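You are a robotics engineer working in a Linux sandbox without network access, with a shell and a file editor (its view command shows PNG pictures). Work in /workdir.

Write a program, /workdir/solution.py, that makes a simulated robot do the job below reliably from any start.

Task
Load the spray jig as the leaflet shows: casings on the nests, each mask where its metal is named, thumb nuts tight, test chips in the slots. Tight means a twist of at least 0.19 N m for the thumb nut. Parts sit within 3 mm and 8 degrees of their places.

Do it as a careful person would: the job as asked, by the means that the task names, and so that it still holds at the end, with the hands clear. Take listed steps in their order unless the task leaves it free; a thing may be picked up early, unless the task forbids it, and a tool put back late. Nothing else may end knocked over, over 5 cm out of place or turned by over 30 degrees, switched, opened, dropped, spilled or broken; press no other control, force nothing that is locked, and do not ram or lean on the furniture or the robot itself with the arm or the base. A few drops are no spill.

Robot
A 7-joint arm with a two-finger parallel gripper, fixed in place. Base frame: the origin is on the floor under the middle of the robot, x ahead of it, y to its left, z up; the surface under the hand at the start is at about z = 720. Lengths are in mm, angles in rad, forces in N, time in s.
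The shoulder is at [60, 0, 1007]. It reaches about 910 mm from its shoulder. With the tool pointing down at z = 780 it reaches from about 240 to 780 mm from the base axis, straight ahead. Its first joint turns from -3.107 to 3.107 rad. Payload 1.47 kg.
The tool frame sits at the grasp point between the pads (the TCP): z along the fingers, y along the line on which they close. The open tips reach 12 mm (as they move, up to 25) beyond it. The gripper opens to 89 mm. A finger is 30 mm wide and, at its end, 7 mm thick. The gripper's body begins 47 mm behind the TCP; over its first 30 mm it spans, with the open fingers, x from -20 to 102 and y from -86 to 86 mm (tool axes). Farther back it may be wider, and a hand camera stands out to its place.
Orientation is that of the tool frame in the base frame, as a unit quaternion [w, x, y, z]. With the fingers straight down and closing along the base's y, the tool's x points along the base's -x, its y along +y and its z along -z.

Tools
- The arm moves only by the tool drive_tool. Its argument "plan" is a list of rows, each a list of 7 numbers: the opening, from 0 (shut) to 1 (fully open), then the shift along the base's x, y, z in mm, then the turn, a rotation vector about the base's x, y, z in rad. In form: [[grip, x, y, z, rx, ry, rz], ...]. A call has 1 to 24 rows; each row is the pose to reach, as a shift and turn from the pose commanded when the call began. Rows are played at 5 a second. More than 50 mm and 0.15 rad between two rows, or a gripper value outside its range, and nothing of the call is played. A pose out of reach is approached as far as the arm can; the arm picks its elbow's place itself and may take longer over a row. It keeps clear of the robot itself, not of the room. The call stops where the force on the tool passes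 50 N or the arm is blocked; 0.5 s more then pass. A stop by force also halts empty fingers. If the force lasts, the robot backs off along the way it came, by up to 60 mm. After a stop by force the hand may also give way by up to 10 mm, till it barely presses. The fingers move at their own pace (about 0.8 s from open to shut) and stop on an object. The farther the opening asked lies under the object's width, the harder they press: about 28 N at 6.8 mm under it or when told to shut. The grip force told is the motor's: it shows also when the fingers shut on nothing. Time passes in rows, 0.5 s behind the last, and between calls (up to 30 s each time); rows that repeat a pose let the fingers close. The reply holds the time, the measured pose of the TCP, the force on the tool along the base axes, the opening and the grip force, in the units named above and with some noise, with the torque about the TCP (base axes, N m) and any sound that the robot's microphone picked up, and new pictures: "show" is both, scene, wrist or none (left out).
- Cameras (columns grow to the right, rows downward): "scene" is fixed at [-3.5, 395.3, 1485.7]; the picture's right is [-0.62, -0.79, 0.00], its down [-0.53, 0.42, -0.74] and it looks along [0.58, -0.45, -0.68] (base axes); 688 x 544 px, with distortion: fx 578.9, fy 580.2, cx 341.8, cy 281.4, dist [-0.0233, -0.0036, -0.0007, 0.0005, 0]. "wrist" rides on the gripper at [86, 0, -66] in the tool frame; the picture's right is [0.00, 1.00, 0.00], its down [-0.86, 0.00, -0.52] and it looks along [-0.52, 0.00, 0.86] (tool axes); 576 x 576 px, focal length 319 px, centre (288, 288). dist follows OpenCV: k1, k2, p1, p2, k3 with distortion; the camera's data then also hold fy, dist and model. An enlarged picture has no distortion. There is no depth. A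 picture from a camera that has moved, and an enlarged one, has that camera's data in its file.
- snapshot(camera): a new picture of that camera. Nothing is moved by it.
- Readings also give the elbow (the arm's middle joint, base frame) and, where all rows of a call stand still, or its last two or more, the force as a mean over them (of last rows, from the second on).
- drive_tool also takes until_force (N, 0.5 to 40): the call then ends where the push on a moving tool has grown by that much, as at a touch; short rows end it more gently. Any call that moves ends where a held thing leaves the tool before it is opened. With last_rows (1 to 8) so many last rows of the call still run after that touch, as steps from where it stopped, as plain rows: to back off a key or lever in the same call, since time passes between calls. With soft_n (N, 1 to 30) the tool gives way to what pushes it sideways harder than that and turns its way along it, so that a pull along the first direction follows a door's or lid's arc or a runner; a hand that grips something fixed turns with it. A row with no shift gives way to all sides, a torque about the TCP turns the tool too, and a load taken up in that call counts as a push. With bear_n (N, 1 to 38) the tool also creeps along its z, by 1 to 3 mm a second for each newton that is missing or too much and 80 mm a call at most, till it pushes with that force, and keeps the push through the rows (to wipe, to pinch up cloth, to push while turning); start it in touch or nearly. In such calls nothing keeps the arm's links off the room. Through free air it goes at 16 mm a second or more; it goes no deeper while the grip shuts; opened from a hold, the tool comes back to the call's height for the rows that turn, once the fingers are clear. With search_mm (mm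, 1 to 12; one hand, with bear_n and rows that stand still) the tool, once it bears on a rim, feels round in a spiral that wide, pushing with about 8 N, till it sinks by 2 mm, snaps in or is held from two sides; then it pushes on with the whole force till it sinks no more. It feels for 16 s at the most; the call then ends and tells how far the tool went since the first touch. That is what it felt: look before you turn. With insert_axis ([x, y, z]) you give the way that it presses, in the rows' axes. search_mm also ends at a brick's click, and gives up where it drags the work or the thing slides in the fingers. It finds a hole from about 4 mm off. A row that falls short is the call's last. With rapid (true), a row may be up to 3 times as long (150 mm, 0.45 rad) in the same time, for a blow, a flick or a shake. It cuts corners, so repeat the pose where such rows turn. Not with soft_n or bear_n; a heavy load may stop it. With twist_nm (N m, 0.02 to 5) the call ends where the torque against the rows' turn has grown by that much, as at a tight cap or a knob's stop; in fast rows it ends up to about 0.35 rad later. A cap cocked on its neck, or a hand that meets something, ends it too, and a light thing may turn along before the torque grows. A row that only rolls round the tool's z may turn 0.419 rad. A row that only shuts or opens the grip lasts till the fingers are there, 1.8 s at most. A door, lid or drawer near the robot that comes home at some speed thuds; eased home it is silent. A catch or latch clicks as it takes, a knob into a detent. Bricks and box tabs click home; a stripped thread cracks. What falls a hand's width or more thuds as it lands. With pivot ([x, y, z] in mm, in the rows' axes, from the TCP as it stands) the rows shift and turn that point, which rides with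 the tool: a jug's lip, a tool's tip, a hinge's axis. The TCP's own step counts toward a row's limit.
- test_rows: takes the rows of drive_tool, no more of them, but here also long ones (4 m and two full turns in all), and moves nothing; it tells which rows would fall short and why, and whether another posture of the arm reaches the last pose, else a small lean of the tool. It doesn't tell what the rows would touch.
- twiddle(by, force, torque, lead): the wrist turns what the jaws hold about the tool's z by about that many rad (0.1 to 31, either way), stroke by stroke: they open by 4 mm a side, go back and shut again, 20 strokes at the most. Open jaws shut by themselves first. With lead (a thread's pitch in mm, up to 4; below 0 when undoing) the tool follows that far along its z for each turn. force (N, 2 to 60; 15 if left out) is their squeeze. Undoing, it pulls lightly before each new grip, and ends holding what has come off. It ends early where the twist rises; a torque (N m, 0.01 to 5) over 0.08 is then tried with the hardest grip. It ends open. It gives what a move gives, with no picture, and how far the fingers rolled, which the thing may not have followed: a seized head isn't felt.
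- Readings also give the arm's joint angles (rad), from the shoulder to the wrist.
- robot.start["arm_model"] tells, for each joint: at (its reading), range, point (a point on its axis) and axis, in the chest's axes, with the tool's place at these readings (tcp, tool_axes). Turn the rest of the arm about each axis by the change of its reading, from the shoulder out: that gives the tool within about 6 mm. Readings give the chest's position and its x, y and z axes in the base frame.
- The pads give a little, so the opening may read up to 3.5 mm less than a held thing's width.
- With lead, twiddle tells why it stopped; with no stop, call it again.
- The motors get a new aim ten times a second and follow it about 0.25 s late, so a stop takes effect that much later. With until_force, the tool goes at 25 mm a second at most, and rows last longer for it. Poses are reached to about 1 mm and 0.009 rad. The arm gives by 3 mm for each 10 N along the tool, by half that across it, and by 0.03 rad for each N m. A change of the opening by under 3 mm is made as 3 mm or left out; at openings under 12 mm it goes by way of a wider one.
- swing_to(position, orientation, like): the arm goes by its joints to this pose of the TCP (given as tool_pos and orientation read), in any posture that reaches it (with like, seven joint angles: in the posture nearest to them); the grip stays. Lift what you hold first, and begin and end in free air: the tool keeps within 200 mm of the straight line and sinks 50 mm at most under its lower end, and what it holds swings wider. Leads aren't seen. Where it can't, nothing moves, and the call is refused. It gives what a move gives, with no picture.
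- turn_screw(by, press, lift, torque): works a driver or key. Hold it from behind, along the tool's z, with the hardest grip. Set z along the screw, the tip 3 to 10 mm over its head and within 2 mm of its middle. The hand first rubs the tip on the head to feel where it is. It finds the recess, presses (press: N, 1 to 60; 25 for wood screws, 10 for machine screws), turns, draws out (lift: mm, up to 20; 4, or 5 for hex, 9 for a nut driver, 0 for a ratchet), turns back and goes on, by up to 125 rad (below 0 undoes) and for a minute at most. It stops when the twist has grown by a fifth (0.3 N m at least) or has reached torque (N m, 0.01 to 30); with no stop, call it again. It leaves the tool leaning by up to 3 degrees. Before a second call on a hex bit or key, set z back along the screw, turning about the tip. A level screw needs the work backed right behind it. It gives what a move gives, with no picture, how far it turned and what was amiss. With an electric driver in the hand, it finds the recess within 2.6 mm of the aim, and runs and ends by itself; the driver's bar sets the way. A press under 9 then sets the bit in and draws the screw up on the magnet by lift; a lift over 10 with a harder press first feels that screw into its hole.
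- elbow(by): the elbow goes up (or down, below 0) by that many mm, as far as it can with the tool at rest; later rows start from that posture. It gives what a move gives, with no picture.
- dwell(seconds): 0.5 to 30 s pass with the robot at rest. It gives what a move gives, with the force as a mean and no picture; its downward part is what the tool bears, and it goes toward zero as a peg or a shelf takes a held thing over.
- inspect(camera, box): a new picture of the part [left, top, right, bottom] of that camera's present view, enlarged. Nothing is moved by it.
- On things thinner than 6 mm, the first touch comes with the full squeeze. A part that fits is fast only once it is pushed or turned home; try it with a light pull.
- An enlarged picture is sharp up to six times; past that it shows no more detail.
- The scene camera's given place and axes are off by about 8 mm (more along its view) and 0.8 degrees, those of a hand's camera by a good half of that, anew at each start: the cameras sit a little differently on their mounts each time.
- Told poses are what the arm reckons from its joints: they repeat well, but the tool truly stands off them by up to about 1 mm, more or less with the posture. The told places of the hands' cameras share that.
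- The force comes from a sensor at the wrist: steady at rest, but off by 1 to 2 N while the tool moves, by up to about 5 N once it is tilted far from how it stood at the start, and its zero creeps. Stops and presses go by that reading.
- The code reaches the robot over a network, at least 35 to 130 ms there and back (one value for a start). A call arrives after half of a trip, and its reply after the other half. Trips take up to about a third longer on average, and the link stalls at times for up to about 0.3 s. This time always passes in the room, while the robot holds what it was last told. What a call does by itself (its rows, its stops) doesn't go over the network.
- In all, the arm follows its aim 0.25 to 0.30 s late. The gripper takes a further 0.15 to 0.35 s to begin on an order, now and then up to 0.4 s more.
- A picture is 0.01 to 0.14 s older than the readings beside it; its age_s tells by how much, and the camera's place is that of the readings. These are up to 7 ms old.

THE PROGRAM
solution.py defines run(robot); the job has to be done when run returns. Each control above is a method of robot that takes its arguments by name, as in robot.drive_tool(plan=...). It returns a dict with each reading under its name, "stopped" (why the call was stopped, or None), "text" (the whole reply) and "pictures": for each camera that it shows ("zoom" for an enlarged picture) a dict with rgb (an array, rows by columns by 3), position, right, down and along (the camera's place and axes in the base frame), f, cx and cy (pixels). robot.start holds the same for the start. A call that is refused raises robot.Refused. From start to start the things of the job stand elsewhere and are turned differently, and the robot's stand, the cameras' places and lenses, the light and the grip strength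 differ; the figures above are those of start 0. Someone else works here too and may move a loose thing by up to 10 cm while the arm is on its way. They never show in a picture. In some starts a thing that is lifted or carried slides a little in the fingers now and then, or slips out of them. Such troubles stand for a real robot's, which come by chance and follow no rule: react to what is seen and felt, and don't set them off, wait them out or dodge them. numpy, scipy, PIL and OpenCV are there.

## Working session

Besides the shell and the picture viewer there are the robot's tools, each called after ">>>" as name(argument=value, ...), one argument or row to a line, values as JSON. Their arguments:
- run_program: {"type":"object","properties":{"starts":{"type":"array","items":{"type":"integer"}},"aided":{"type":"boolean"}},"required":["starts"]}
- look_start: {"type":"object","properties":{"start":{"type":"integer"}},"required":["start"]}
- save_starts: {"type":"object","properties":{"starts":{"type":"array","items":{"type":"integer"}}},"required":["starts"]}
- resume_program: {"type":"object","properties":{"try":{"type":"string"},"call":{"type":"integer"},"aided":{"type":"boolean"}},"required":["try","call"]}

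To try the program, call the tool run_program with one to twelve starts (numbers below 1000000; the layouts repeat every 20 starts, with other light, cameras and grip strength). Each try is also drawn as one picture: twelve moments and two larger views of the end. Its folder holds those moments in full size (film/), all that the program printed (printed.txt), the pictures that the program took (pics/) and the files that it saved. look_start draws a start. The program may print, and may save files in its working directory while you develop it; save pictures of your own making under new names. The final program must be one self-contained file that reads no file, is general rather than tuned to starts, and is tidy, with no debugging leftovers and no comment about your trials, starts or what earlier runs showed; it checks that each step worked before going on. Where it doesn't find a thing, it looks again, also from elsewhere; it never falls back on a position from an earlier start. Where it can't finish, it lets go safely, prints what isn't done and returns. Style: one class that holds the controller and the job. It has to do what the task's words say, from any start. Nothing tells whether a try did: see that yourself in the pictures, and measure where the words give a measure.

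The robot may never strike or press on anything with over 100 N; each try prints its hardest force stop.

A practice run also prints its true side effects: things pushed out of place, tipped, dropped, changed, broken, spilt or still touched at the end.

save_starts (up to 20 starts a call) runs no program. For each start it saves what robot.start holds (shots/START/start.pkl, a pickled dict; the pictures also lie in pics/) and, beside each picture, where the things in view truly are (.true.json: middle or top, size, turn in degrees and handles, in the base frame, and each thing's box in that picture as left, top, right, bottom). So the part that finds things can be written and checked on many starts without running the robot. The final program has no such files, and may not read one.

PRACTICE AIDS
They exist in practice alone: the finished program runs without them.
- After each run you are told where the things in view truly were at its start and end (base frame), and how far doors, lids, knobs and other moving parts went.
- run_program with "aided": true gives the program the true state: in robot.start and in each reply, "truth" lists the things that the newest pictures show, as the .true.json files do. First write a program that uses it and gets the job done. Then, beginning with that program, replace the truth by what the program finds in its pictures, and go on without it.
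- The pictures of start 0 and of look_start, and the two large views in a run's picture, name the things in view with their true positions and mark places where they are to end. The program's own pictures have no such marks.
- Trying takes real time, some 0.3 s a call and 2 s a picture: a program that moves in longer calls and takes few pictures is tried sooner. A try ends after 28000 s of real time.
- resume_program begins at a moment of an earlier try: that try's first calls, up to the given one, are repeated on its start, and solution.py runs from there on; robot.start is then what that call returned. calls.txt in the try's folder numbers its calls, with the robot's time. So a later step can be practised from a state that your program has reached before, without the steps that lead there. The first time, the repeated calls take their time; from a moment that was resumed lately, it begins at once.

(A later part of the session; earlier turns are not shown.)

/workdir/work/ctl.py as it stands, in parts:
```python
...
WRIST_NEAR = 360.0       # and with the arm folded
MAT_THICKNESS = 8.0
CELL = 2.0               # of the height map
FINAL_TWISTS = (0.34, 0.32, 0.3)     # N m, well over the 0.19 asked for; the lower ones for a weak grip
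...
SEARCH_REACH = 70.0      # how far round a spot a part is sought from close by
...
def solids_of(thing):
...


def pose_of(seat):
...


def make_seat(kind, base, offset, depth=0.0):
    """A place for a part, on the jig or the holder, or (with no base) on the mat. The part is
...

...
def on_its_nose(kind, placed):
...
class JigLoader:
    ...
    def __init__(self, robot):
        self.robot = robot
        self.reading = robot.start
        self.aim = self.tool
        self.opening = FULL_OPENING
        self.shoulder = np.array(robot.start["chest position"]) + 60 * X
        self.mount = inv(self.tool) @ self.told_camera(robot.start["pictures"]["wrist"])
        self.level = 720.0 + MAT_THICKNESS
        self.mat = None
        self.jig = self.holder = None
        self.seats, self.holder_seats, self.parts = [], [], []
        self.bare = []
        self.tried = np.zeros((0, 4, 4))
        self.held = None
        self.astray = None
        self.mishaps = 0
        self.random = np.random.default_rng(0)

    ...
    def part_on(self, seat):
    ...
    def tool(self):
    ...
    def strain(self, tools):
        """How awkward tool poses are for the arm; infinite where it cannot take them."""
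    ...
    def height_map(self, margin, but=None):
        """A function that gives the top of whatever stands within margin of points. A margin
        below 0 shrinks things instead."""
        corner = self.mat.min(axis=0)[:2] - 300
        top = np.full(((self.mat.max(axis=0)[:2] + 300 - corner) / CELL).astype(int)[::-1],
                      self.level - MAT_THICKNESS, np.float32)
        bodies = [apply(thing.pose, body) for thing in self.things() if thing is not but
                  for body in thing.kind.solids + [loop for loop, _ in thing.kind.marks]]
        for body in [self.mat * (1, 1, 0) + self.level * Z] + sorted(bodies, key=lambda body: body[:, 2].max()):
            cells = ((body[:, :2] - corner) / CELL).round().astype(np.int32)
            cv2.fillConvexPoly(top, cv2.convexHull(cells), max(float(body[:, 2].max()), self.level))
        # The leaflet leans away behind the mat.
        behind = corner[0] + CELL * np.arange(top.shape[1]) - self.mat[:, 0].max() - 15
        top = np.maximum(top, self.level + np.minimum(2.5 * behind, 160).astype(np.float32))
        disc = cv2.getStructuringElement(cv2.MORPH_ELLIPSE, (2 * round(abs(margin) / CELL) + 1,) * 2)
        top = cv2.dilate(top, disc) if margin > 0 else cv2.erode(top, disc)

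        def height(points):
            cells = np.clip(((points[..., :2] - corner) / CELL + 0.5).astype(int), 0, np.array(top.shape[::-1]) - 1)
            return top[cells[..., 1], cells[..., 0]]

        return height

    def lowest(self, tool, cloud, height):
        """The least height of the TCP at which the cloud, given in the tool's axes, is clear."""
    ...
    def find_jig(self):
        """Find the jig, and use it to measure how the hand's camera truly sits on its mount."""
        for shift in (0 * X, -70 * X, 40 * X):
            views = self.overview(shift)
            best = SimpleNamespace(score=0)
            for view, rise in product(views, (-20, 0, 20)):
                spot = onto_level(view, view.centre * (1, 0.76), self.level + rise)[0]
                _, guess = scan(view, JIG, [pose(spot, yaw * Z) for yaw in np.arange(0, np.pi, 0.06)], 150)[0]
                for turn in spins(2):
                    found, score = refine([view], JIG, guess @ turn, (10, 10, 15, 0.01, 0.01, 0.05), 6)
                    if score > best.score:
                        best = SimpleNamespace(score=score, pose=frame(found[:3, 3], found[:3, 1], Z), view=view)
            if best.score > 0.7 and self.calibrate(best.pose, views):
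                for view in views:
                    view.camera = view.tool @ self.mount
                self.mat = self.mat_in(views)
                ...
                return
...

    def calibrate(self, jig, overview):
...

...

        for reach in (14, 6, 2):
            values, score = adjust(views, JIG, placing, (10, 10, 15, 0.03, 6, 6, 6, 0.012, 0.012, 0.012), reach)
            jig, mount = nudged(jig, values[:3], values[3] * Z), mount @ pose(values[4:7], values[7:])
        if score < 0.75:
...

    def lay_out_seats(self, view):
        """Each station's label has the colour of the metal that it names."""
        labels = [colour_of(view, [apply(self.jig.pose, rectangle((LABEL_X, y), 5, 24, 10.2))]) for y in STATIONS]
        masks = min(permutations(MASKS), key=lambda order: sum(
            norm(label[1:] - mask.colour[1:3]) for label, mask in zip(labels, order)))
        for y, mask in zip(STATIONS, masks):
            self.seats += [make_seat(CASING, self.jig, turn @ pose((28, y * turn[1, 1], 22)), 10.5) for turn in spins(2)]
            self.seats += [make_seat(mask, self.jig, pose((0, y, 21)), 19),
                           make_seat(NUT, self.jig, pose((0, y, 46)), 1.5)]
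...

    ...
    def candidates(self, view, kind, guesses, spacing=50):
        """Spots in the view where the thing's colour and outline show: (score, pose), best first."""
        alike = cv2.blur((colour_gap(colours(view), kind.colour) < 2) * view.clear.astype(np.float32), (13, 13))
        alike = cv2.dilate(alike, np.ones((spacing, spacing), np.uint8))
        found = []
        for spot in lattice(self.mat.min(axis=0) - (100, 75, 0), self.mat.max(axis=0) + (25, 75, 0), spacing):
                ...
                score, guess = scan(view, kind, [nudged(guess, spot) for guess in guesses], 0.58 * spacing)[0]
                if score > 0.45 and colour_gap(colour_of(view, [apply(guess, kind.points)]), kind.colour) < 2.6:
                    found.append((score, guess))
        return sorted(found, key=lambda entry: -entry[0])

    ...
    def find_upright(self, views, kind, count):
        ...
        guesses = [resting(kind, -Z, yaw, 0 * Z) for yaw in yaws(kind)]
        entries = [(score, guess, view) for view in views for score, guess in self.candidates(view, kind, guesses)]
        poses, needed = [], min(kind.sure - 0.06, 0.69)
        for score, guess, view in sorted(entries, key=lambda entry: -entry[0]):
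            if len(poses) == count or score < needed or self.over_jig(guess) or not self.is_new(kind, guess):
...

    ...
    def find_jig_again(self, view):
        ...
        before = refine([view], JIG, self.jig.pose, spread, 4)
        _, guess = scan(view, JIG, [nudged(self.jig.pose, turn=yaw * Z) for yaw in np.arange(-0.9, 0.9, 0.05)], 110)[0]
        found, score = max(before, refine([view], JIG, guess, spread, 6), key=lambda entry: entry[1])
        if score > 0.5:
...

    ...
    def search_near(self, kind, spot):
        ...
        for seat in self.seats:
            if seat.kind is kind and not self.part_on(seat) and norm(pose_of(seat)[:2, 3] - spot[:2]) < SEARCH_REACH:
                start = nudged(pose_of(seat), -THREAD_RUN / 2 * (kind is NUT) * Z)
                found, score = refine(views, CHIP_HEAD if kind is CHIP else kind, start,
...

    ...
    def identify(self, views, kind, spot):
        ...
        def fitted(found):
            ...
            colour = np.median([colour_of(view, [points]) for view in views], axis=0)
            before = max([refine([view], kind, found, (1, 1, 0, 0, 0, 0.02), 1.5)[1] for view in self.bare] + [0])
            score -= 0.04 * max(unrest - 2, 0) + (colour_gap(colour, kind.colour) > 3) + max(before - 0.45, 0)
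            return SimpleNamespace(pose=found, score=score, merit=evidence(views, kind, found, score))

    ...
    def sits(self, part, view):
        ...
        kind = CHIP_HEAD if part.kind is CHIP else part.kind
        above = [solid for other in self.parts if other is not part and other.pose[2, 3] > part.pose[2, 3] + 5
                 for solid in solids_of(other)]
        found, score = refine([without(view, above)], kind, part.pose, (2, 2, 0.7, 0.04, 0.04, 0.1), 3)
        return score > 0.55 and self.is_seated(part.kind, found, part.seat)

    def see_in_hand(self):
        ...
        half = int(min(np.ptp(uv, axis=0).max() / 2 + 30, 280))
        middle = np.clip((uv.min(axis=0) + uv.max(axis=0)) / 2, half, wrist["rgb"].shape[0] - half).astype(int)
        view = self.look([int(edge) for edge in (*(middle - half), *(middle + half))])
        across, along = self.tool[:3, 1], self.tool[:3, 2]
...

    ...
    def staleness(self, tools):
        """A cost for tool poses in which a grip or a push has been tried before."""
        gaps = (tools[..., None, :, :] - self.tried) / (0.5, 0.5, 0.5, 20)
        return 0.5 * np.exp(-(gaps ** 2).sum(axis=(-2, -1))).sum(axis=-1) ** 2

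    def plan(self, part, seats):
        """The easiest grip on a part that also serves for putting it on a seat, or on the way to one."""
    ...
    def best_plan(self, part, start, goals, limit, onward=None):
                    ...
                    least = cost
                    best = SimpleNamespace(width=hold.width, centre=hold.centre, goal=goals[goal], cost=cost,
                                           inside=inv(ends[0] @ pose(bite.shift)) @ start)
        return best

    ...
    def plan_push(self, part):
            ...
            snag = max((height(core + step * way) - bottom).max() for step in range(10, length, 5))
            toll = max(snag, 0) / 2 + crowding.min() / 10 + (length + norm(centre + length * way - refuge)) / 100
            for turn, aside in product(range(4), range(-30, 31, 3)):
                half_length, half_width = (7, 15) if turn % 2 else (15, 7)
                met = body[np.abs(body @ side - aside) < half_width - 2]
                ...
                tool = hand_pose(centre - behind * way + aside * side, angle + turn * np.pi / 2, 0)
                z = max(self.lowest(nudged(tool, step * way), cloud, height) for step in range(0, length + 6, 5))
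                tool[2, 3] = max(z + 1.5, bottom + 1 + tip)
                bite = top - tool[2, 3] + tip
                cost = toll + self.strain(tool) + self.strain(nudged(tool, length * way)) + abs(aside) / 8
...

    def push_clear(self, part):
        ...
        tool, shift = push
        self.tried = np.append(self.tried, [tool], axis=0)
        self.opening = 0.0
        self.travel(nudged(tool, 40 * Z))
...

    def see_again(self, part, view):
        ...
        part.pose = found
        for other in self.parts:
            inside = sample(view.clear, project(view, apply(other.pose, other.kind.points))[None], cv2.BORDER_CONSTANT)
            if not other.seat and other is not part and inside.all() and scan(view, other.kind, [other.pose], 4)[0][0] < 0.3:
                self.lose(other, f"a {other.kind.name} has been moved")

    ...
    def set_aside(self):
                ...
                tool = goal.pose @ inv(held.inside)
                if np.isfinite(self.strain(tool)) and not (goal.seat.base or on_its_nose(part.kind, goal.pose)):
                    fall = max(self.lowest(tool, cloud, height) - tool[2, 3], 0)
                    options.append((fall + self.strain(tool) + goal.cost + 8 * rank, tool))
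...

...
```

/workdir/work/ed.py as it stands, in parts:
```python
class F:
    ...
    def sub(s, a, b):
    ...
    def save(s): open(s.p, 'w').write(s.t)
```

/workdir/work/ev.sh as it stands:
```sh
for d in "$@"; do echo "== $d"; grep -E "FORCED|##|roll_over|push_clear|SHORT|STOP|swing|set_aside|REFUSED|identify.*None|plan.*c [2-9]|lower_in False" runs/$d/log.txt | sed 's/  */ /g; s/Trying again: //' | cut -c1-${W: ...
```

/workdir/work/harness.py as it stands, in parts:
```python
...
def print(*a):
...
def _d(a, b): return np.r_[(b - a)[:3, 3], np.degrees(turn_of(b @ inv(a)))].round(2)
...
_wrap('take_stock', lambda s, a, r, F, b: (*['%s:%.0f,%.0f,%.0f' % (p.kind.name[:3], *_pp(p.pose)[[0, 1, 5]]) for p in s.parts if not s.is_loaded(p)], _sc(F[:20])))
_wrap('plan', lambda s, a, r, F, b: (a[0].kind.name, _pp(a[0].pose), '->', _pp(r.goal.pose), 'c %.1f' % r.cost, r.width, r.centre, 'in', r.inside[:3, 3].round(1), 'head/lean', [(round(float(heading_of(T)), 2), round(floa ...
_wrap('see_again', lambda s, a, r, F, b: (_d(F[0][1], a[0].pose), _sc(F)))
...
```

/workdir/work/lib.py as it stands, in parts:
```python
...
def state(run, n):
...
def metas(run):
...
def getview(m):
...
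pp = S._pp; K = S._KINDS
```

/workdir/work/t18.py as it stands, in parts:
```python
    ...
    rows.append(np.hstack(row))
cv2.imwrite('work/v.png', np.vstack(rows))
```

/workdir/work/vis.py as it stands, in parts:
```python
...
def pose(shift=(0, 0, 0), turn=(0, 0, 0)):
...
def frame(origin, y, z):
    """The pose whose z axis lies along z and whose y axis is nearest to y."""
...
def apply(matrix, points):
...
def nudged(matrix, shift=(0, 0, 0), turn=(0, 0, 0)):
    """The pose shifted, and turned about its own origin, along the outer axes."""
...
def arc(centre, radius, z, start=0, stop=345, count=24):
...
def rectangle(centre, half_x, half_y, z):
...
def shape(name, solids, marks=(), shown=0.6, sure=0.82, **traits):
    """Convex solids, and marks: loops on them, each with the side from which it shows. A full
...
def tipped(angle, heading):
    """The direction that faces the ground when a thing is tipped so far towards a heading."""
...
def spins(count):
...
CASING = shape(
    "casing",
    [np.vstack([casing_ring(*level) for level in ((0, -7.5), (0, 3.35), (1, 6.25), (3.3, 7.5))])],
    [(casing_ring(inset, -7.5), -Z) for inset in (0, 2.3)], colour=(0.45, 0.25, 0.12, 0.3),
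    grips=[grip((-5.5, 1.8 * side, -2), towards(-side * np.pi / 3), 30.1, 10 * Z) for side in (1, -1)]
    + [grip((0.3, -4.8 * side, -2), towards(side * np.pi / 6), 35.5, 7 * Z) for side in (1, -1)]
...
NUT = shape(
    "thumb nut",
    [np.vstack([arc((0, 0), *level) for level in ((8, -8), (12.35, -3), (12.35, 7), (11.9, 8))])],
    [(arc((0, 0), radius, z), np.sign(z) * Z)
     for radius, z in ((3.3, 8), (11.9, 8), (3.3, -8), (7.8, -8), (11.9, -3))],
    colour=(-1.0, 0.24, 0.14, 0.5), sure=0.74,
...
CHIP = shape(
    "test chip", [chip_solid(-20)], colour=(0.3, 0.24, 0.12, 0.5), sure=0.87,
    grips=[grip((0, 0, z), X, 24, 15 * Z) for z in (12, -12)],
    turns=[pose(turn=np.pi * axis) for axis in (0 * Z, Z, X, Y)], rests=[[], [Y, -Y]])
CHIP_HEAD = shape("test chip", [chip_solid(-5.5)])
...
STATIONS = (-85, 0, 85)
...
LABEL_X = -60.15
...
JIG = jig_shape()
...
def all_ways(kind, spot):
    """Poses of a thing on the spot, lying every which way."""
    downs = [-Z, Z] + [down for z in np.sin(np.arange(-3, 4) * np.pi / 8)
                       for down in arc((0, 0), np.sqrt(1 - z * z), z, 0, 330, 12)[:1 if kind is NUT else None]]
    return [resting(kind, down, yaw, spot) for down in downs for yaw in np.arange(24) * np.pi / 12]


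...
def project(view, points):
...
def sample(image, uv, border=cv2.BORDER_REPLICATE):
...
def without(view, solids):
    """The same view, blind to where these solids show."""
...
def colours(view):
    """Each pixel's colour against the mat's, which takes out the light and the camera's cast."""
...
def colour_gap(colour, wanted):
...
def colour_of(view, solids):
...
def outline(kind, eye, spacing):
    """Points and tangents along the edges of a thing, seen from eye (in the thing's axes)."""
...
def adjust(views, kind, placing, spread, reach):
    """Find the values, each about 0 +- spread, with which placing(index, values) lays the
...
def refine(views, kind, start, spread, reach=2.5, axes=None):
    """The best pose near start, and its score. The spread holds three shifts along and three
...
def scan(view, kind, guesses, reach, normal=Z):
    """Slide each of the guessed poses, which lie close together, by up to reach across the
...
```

```bash
cd /workdir && cat work/lib.py; cat work/t23.py | head -40; grep -h "sits" runs/02[5-9]*/log.txt runs/03*/log.txt | sed 's/.*sits //' | python3 -c "
import sys,re,numpy as np
R=[]
for l in sys.stdin:
    v=[float(x) for x in re.findall(r'-?\d+\.?\d*(?:e-?\d+)?',l)]
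    if len(v)==7: R.append([l.startswith('True')]+v)
R=np.array(R); print(len(R), (R[:,0]==0).sum())
t=np.hypot(R[:,4],R[:,5]); print(np.percentile(t,[50,90,99]));
np.set_printoptions(suppress=True,precision=2)
print(R[t>4])
"
```

```text
import os, sys, pickle, glob, time, importlib.util, numpy as np, cv2
os.system('cd /workdir; cat work/vis.py work/ctl.py work/harness.py > /tmp/sol_dev.py')
os.chdir('/tmp'); sys.path.insert(0, '/tmp'); import sol_dev as S; os.chdir('/workdir')
from sol_dev import *
import builtins; print = builtins.print
S._R = SimpleNamespace(n=0, Refused=KeyError)
def state(run, n):
    j = JigLoader.__new__(JigLoader); vars(j).update(S._U(open(f'runs/{run}/state{n}.pkl', 'rb')).load()); j.reading = {'clock': 0}; j.tried = vars(j).get('tried', np.zeros((0, 4, 4)))
    return j
def metas(run):
    d = 'runs/' + run; meta, fits = pickle.load(open(f'{d}/meta.pkl', 'rb'))
    fs = sorted(glob.glob(d + '/pics/*.png'), key=lambda f: int(os.path.basename(f).split('_')[0]))[2:]
    for m, f in zip(meta, fs[-len(meta):]): m['file'] = f
    return {m['n']: m for m in meta}
def getview(m):
    rgb = cv2.imread(m['file'])[:, :, ::-1]
    v = make_view(dict(rgb=rgb, f=m['f'], cx=m['centre'][0] + .5, cy=m['centre'][1] + .5), m['camera']); v.tool = m['tool']
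    return without(v, [apply(m['tool'], s) for s in hand_solids(m['opening'] - 2)])
pp = S._pp; K = S._KINDS
from lib import *
import re
for run in sys.argv[1:]:
    meta, fits = pickle.load(open(f'runs/{run}/meta.pkl', 'rb')); M = metas(run); last = None
    for n in sorted(M):
        m = M[n]
        if not m['zoom']: continue
        F = [f for f in fits if f[4] == [n] and f[0] == 'test chip']
        if not F: continue
        exp = F[0][1]; inside = inv(m['tool']) @ exp
        if last and n - last < 8: last = n; continue
        last = n
        v = getview(m); best = max(F, key=lambda f: f[3])[2]; across = m['tool'][:3, 1]
        axes = frame(m['tool'][:3, 3] + 17 * m['tool'][:3, 2], across, exp[:3, 2] * -np.sign(exp[2, 2]))
        out = f'{run[-3:]} {n} lean {np.arcsin(m["tool"][2, 0]):.2f} in {inside[:3, 3].round(0)}'
        for sp in ((2, 1, 2, 0, .08, .05), (2, 1, 2, .03, .08, .05), (2, 1, 2, .03, .08, 0)):
            f = best
            f0 = nudged(exp, (best - exp)[:3, 3], across * (turn_of(best @ inv(exp)) @ across))
            for r in (2, 1.5): f0, s = refine([v], CHIP, f0, sp, r, axes)
            o = observe(v, CHIP, inv(v.camera) @ f0, 0.6); w = o.weight * (abs(o.gap) < .5)
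            d = inv(axes) @ f0 @ inv(exp) @ axes
            end = apply(inv(axes) @ f0, (0, 0, -20 * np.sign(exp[2, 2])))
            out += ' | end %5.1f %5.1f r %5.1f %5.1f %5.1f e%.2f' % (*end[:2], *np.degrees(turn_of(d)), np.sqrt((w * o.gap ** 2).sum() / w.sum()))
        print(out)
1778 16
[0.73569691 1.51848956 4.58366566]
[[ 0.    0.22  3.13  0.96  7.97  0.37 -2.36  1.  ]
 [ 0.    0.    0.6   1.51  6.72  0.45  0.26  0.99]
 [ 1.    0.05  1.4   0.29  4.28 -0.05  0.03  0.97]
 [ 1.    0.09  1.29  0.3   4.25  0.04 -0.17  0.99]
 [ 1.   -0.54  0.12  0.3   2.32  3.79 -0.56  0.86]
 [ 1.   -0.33  1.38  0.3   4.81 -0.48  0.06  0.97]
 [ 1.    0.16 -1.03  0.14 -4.24  0.42  0.14  0.98]
 [ 1.   -0.86  1.36  0.24  4.51  0.03  0.22  1.  ]
 [ 1.   -0.18 -1.4   0.32 -4.11  0.15 -0.27  0.97]
 [ 1.    0.15  0.43  0.7   2.17  4.15  0.32  0.91]
 [ 1.   -0.38 -1.09  0.29 -4.47  0.61  0.21  0.99]
 [ 0.   -0.28  0.4   0.33  6.6   0.35 -0.42  1.  ]
 [ 1.   -0.16  1.3   0.31  4.24  0.12 -0.15  0.99]
 [ 1.    0.06 -0.11  0.66  0.3   4.1   0.3   0.88]
 [ 1.    0.46  1.02  1.09  6.19  0.74 -0.15  0.98]
 [ 1.    0.71  0.85  0.34  4.01  0.05 -0.08  1.  ]
 [ 1.    0.04  1.34  0.28  4.08  0.21 -0.27  0.98]
 [ 1.    0.13  1.28  0.3   4.21 -0.18 -0.09  0.99]
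 [ 1.   -0.05  1.3   0.34  4.25 -0.05 -0.2   0.99]
 [ 1.   -0.27  0.07  0.82 -3.32 -2.25 -0.3   0.83]
 [ 0.    0.68 -2.39  1.1  -9.31  0.42  0.59  1.  ]
 [ 1.   -0.44 -0.43  0.42 -4.83  0.44  0.2   0.96]
 [ 0.   -0.05 -3.55  0.93 -6.51 -0.34 -7.73  0.89]
 [ 1.   -0.11  1.6   0.25  4.55  0.19  0.34  0.98]
 [ 1.    0.14  1.44  0.08  4.45  0.63 -0.2   0.89]
 [ 1.    0.01  1.46  0.14  4.4   0.67 -0.13  0.97]
 [ 1.   -0.01  1.61  0.24  4.4  -0.02  0.52  0.97]
 [ 1.   -0.18  1.6   0.28  4.37  0.63  0.16  0.99]
 [ 1.   -0.1   1.56  0.26  4.41  0.23  0.31  0.97]
 [ 1.   -0.01  1.55  0.29  4.49  0.42  0.18  0.99]
 [ 1.   -0.16  1.63  0.27  4.52  0.27  0.37  0.98]
 [ 1.   -0.08  1.61  0.28  4.42  0.22  0.3   0.98]
 [ 1.   -0.04  1.57  0.27  4.37  0.07  0.44  0.97]
 [ 1.   -0.2   0.63  0.69  5.07  0.53  0.23  0.97]
 [ 1.    0.17  1.36  0.35  5.82 -0.29  0.3   0.97]
 [ 1.   -0.4   1.03  0.39  7.26  0.14  0.2   0.99]
 [ 1.   -0.31  1.07  0.42  7.27  0.07  0.36  0.99]
 [ 1.   -0.39  1.02  0.36  7.29  0.47  0.1   0.99]
 [ 1.   -0.31  0.99  0.35  7.24 -0.17  0.48  0.99]
 [ 1.   -0.66  0.95  0.33  7.21  0.73 -0.23  0.98]
 [ 1.   -0.31  0.9   0.35  7.24  0.32  0.2   0.99]
 [ 1.   -0.25  0.91  0.33  7.22 -0.05  0.49  1.  ]]
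```

```bash
cd /workdir/work && cat > t24.py <<'E'
from lib import *
run='041_start123'
M=metas(run); print(sorted(M))
j=state(run,353)
chips=[p for p in j.parts if p.kind is CHIP]; print([pp(p.pose) for p in chips])
p=chips[0].pose
ims=[]; V=[]
for n,m in sorted(M.items()):
    if m['zoom']: continue
    v=getview(m); uv=project(v,p[:3,3]+8*Z)
    if not (30<uv[0]<546 and 30<uv[1]<546) or not v.clear[int(uv[1]),int(uv[0])]: continue
    f,s=refine([v],CHIP_HEAD,p,(2,2,.7,.04,.04,.1),3); f2,s2=refine([v],CHIP_HEAD,p,(2,2,.7,.01,.01,.1),3)
    print(n,'cam',(v.camera[:3,3]-p[:3,3]).round(),S._d(p,f),round(s,2),'|',S._d(p,f2),round(s2,2))
    V.append(v)
    im=cv2.imread(m['file']); x,y=uv.astype(int); R=45
    pad=cv2.copyMakeBorder(im,R,R,R,R,0); c=cv2.resize(pad[y:y+2*R,x:x+2*R],None,fx=4,fy=4,interpolation=cv2.INTER_CUBIC)
    pts,_=outline(CHIP_HEAD,apply(inv(f2),v.camera[:3,3]),2)
    for q in project(v,apply(f2,pts)): cv2.circle(c,tuple(((q+.5-(x-R,y-R))*4).astype(int).tolist()),1,(0,0,255),-1)
    cv2.putText(c,str(n),(5,20),0,.6,(0,255,255),2); ims.append(c)
f,s=refine(V,CHIP_HEAD,p,(2,2,1,.1,.1,.1),3); print('all',S._d(p,f),s)
while len(ims)%4: ims.append(ims[0]*0)
cv2.imwrite('work/v.png',np.vstack([np.hstack(ims[i:i+4]) for i in range(0,len(ims),4)]))
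E
python3 t24.py
```

```text
[294, 296, 298, 301, 314, 324, 326, 328, 330, 333, 346, 347, 353, 359, 361, 363, 365]
[array([ 629.1, -243. ,  759.2,   -3.1,   -0.3,   -0.1])]
296 cam [-38. 133. 158.] [ 0.56  0.56  0.26 -5.64 -2.11  2.85] 0.95 | [-0.45  3.17  0.61  0.61  0.06  1.38] 0.87
330 cam [-34. 139. 215.] [0.01 0.98 0.18 1.55 0.56 1.04] 0.93 | [0.16 1.02 0.41 0.56 0.1  2.31] 0.93
333 cam [-191.  -26.  142.] [-1.3   0.83 -0.12  2.26 -0.71 -0.76] 0.9 | [-1.23  0.7  -0.22  0.97  0.04 -0.74] 0.88
347 cam [ -1. 407.  86.] [0.47 0.35 0.64 1.15 0.72 0.17] 0.92 | [ 0.48  0.18  0.53  0.07  0.06 -0.8 ] 0.92
353 cam [ -4. 399. 118.] [0.46 0.98 0.01 0.31 0.52 0.54] 0.74 | [0.5  0.96 0.03 0.02 0.09 0.6 ] 0.74
361 cam [ 25. 327. 158.] [ 0.4   2.57 -0.36 -0.06  0.33 -0.81] 0.99 | [ 0.45  2.58 -0.35  0.04  0.08 -0.33] 0.99
365 cam [-34. 137. 215.] [ 0.16 -0.83  0.19 -2.14  0.32  0.72] 0.92 | [ 0.22 -0.59  0.01 -0.79  0.09  1.17] 0.91
all [ 0.29  1.13  0.01  2.97  0.25 -0.46] 0.7755837198052831
```

View /workdir/work/v.png

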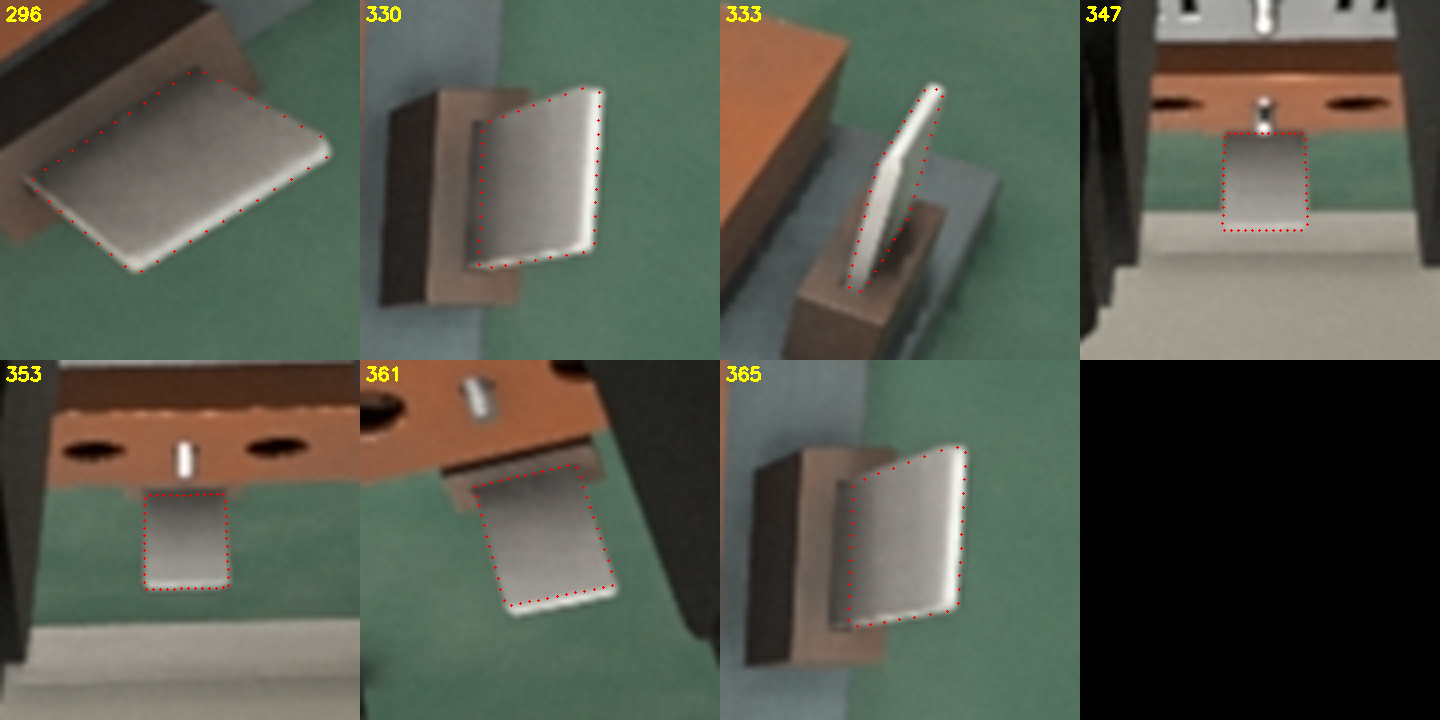

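```bash
cd /workdir && cp work/vis.py work/vis_041.py && cp work/ctl.py work/ctl_041.py && cat work/ed.py && awk 'length > 110 {print FILENAME": "FNR": "length}' work/vis.py work/ctl.py; grep -n "plan\.\(cost\|width\|centre\|goal\|inside\)" work/ctl.py | head -30; python3 -m pyflakes --version 2>&1 | head -1; python3 -m pycodestyle --version 2>&1 | head -1
```

```text
class F:
    def __init__(s, p): s.p = p; s.t = open(p).read()
    def sub(s, a, b):
        assert s.t.count(a) == 1, (s.t.count(a), a); s.t = s.t.replace(a, b)
    def between(s, a, b, new):
        assert s.t.count(a) == 1, (s.t.count(a), a); i = s.t.index(a); j = s.t.index(b, i + len(a)); s.t = s.t[:i] + new + s.t[j:]
    def save(s): open(s.p, 'w').write(s.t)
work/vis.py: 232: 111
work/ctl.py: 354: 112
work/ctl.py: 364: 116
work/ctl.py: 498: 113
work/ctl.py: 517: 112
work/ctl.py: 527: 114
work/ctl.py: 531: 121
work/ctl.py: 551: 112
work/ctl.py: 557: 112
work/ctl.py: 569: 115
work/ctl.py: 610: 119
work/ctl.py: 672: 117
work/ctl.py: 715: 114
work/ctl.py: 755: 111
work/ctl.py: 875: 111
work/ctl.py: 921: 113
work/ctl.py: 929: 113
work/ctl.py: 973: 119
work/ctl.py: 974: 125
work/ctl.py: 1059: 112
181:        self.put(plan.goal.seat, plan.goal.turn)
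869:        tool = part.pose @ inv(plan.inside)
871:        self.opening = plan.width + ROOM_TO_GRIP
874:        tool = part.pose @ inv(plan.inside)
875:        self.tried = np.append(self.tried, [nudged(tool, apply(part.pose, plan.centre) - tool[:3, 3])], axis=0)
882:        self.jaws(plan.width - 9)
883:        if abs(self.reading["opening"] - plan.width + 0.5) > 3:
884:            self.jaws(plan.width + ROOM_TO_GRIP)
887:        inside[1, 3] = plan.inside[1, 3]
888:        self.held = SimpleNamespace(part=part, width=plan.width, centre=plan.centre, inside=inside)
891:            self.grip_narrowest(plan.width)
python3.13: No module named pyflakes
python3.13: No module named pycodestyle
```

```bash
cd /workdir && cat > /tmp/e1.py <<'E'
import sys; sys.path.insert(0,'work')
from ed import F
f=F('work/vis.py')
f.sub('''    downs = [-Z, Z] + [down for z in np.sin(np.arange(-3, 4) * np.pi / 8)
                       for down in arc((0, 0), np.sqrt(1 - z * z), z, 0, 330, 12)[:1 if kind is NUT else None]]
''','''    headings = np.arange(1 if kind is NUT else 12) * np.pi / 6
    downs = [-Z, Z] + [tipped(angle, heading) for angle in np.arange(1, 8) * np.pi / 8 for heading in headings]
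''') if False else None
f.sub('''    downs = [-Z, Z] + [down for z in np.sin(np.arange(-3, 4) * np.pi / 8)
                       for down in arc((0, 0), np.sqrt(1 - z * z), z, 0, 330, 12)[:1 if kind is NUT else None]]
''','''    angles, headings = np.arange(1, 8) * np.pi / 8, np.arange(1 if kind is NUT else 12) * np.pi / 6
    downs = [-Z, Z] + [tipped(angle, heading) for angle in angles for heading in headings]
''')
f.save()
f=F('work/ctl.py')
f.sub('''MAT_THICKNESS = 8.0
''','''TABLE_HEIGHT = 720.0     # as told; the mat's level is measured along with the jig
MAT_THICKNESS = 8.0
''')
f.sub('self.level = 720.0 + MAT_THICKNESS','self.level = TABLE_HEIGHT + MAT_THICKNESS')
f.sub('''        for body in [self.mat * (1, 1, 0) + self.level * Z] + sorted(bodies, key=lambda body: body[:, 2].max()):
''','''        bodies.sort(key=lambda body: body[:, 2].max())
        for body in [self.mat * (1, 1, 0) + self.level * Z] + bodies:
''')
f.sub('''            cells = np.clip(((points[..., :2] - corner) / CELL + 0.5).astype(int), 0, np.array(top.shape[::-1]) - 1)
''','''            cells = ((points[..., :2] - corner) / CELL + 0.5).astype(int)
            cells = np.clip(cells, 0, np.array(top.shape[::-1]) - 1)
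''')
f.sub('''                        best = SimpleNamespace(score=score, pose=frame(found[:3, 3], found[:3, 1], Z), view=view)
''','''                        level = frame(found[:3, 3], found[:3, 1], Z)
                        best = SimpleNamespace(score=score, pose=level, view=view)
''')
f.sub('''        for reach in (14, 6, 2):
            values, score = adjust(views, JIG, placing, (10, 10, 15, 0.03, 6, 6, 6, 0.012, 0.012, 0.012), reach)
''','''        spread = (10, 10, 15, 0.03, 6, 6, 6, 0.012, 0.012, 0.012)
        for reach in (14, 6, 2):
            values, score = adjust(views, JIG, placing, spread, reach)
''')
f.sub('''        labels = [colour_of(view, [apply(self.jig.pose, rectangle((LABEL_X, y), 5, 24, 10.2))]) for y in STATIONS]
''','''        labels = [colour_of(view, [apply(self.jig.pose, rectangle((LABEL_X, y), 5, 24, 10.2))])
                  for y in STATIONS]
''')
f.sub('''            self.seats += [make_seat(CASING, self.jig, turn @ pose((28, y * turn[1, 1], 22)), 10.5) for turn in spins(2)]
''','''            self.seats += [make_seat(CASING, self.jig, pose(y * Y) @ turn @ pose((28, 0, 22)), 10.5)
                           for turn in spins(2)]
''')
f.sub('''        alike = cv2.blur((colour_gap(colours(view), kind.colour) < 2) * view.clear.astype(np.float32), (13, 13))
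        alike = cv2.dilate(alike, np.ones((spacing, spacing), np.uint8))
''','''        alike = (colour_gap(colours(view), kind.colour) < 2) * view.clear.astype(np.float32)
        alike = cv2.dilate(cv2.blur(alike, (13, 13)), np.ones((spacing, spacing), np.uint8))
''')
f.sub('''                if score > 0.45 and colour_gap(colour_of(view, [apply(guess, kind.points)]), kind.colour) < 2.6:
''','''                colour = colour_of(view, [apply(guess, kind.points)])
                if score > 0.45 and colour_gap(colour, kind.colour) < 2.6:
''')
f.sub('''        entries = [(score, guess, view) for view in views for score, guess in self.candidates(view, kind, guesses)]
''','''        entries = [(score, guess, view) for view in views
                   for score, guess in self.candidates(view, kind, guesses)]
''')
f.sub('''        _, guess = scan(view, JIG, [nudged(self.jig.pose, turn=yaw * Z) for yaw in np.arange(-0.9, 0.9, 0.05)], 110)[0]
''','''        guesses = [nudged(self.jig.pose, turn=yaw * Z) for yaw in np.arange(-0.9, 0.9, 0.05)]
        _, guess = scan(view, JIG, guesses, 110)[0]
''')
f.sub('''            if seat.kind is kind and not self.part_on(seat) and norm(pose_of(seat)[:2, 3] - spot[:2]) < SEARCH_REACH:
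''','''            near = norm(pose_of(seat)[:2, 3] - spot[:2]) < SEARCH_REACH
            if near and seat.kind is kind and not self.part_on(seat):
''')
f.sub('''            before = max([refine([view], kind, found, (1, 1, 0, 0, 0, 0.02), 1.5)[1] for view in self.bare] + [0])
''','''            before = max((refine([view], kind, found, (1, 1, 0, 0, 0, 0.02), 1.5)[1] for view in self.bare),
                         default=0)
''')
f.sub('''        above = [solid for other in self.parts if other is not part and other.pose[2, 3] > part.pose[2, 3] + 5
                 for solid in solids_of(other)]
        found, score = refine([without(view, above)], kind, part.pose, (2, 2, 0.7, 0.04, 0.04, 0.1), 3)
''','''        above = [solid for other in self.parts if other.pose[2, 3] > part.pose[2, 3] + 5
                 for solid in solids_of(other)]
        # One view tells little of a thin chip's tilt; its place and height tell enough.
        tilt = 0.015 if part.kind is CHIP else 0.04
        found, score = refine([without(view, above)], kind, part.pose, (2, 2, 0.7, tilt, tilt, 0.1), 3)
''')
f.sub('''        middle = np.clip((uv.min(axis=0) + uv.max(axis=0)) / 2, half, wrist["rgb"].shape[0] - half).astype(int)
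''','''        middle = np.clip((uv.min(axis=0) + uv.max(axis=0)) / 2, half, len(wrist["rgb"]) - half).astype(int)
''')
f.sub('''        self.tried = np.append(self.tried, [nudged(tool, apply(part.pose, plan.centre) - tool[:3, 3])], axis=0)
''','''        self.tried.append(nudged(tool, apply(part.pose, plan.centre) - tool[:3, 3]))
''')
f.sub('''        self.tried = np.append(self.tried, [tool], axis=0)
''','''        self.tried.append(tool)
''')
f.sub('''        self.tried = np.zeros((0, 4, 4))
''','''        self.tried = []
''')
f.sub('''(tools[..., None, :, :] - self.tried) / (0.5, 0.5, 0.5, 20)''','''(tools[..., None, :, :] - np.reshape(self.tried, (-1, 4, 4))) / (0.5, 0.5, 0.5, 20)''')
f.sub('''            toll = max(snag, 0) / 2 + crowding.min() / 10 + (length + norm(centre + length * way - refuge)) / 100
''','''            toll = max(snag, 0) / 2 + crowding.min() / 10
            toll += (length + norm(centre + length * way - refuge)) / 100
''')
f.sub('''                z = max(self.lowest(nudged(tool, step * way), cloud, height) for step in range(0, length + 6, 5))
''','''                z = max(self.lowest(nudged(tool, step * way), cloud, height)
                        for step in range(0, length + 6, 5))
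''')
f.sub('''        for other in self.parts:
            inside = sample(view.clear, project(view, apply(other.pose, other.kind.points))[None], cv2.BORDER_CONSTANT)
            if not other.seat and other is not part and inside.all() and scan(view, other.kind, [other.pose], 4)[0][0] < 0.3:
''','''        for other in [other for other in self.parts if other is not part and not other.seat]:
            uv = project(view, apply(other.pose, other.kind.points))
            shown = sample(view.clear, uv[None], cv2.BORDER_CONSTANT).all()
            if shown and scan(view, other.kind, [other.pose], 4)[0][0] < 0.3:
''')
f.sub('''                if np.isfinite(self.strain(tool)) and not (goal.seat.base or on_its_nose(part.kind, goal.pose)):
''','''                plain = not (goal.seat.base or on_its_nose(part.kind, goal.pose))
                if plain and np.isfinite(self.strain(tool)):
''')
f.sub('''centre=hold.centre, goal=goals[goal], cost=cost,
''','''centre=hold.centre, goal=goals[goal],
''')
f.save()
f=F('work/harness.py')
f.sub(", 'c %.1f' % r.cost, r.width",", 'tilt %d' % (r.goal.seat.base is not s.jig), r.width")
f.sub("j.tried = vars(j).get('tried', np.zeros((0, 4, 4)))","j.tried = list(vars(j).get('tried', []))")
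f.save()
f=F('work/lib.py'); f.sub("j.tried = vars(j).get('tried', np.zeros((0, 4, 4)))","j.tried = list(vars(j).get('tried', []))"); f.save()
E
python3 /tmp/e1.py && sed -i "s/'tilt %d'/'stop %d'/" work/harness.py && sed -i 's/plan\.\*c \[2-9\]/plan.*stop 1/' work/ev.sh && awk 'length > 110 {print FILENAME": "FNR": "length}' work/vis.py work/ctl.py; sh work/mk.sh; cd work; python3 - <<'E'
from lib import *
import importlib.util
sp=importlib.util.spec_from_file_location('o','/workdir/work/vis_041.py'); o=importlib.util.module_from_spec(sp); sp.loader.exec_module(o)
for a,b in ((NUT,o.NUT),(CHIP,o.CHIP),(CASING,o.CASING)):
    A=np.array(all_ways(a,5*Z)); B=np.array(o.all_ways(b,5*Z)); print(A.shape,B.shape,abs(A-B).max())
for t in spins(2): print(abs(pose(85*Y)@t@pose((28,0,22))-t@pose((28,85*t[1,1],22))).max())
E
```

```text
(216, 4, 4) (216, 4, 4) 1.7763568394002505e-15
(2064, 4, 4) (2064, 4, 4) 7.105427357601002e-15
(2064, 4, 4) (2064, 4, 4) 1.0658141036401503e-14
0.0
1.0658141036401503e-14
```

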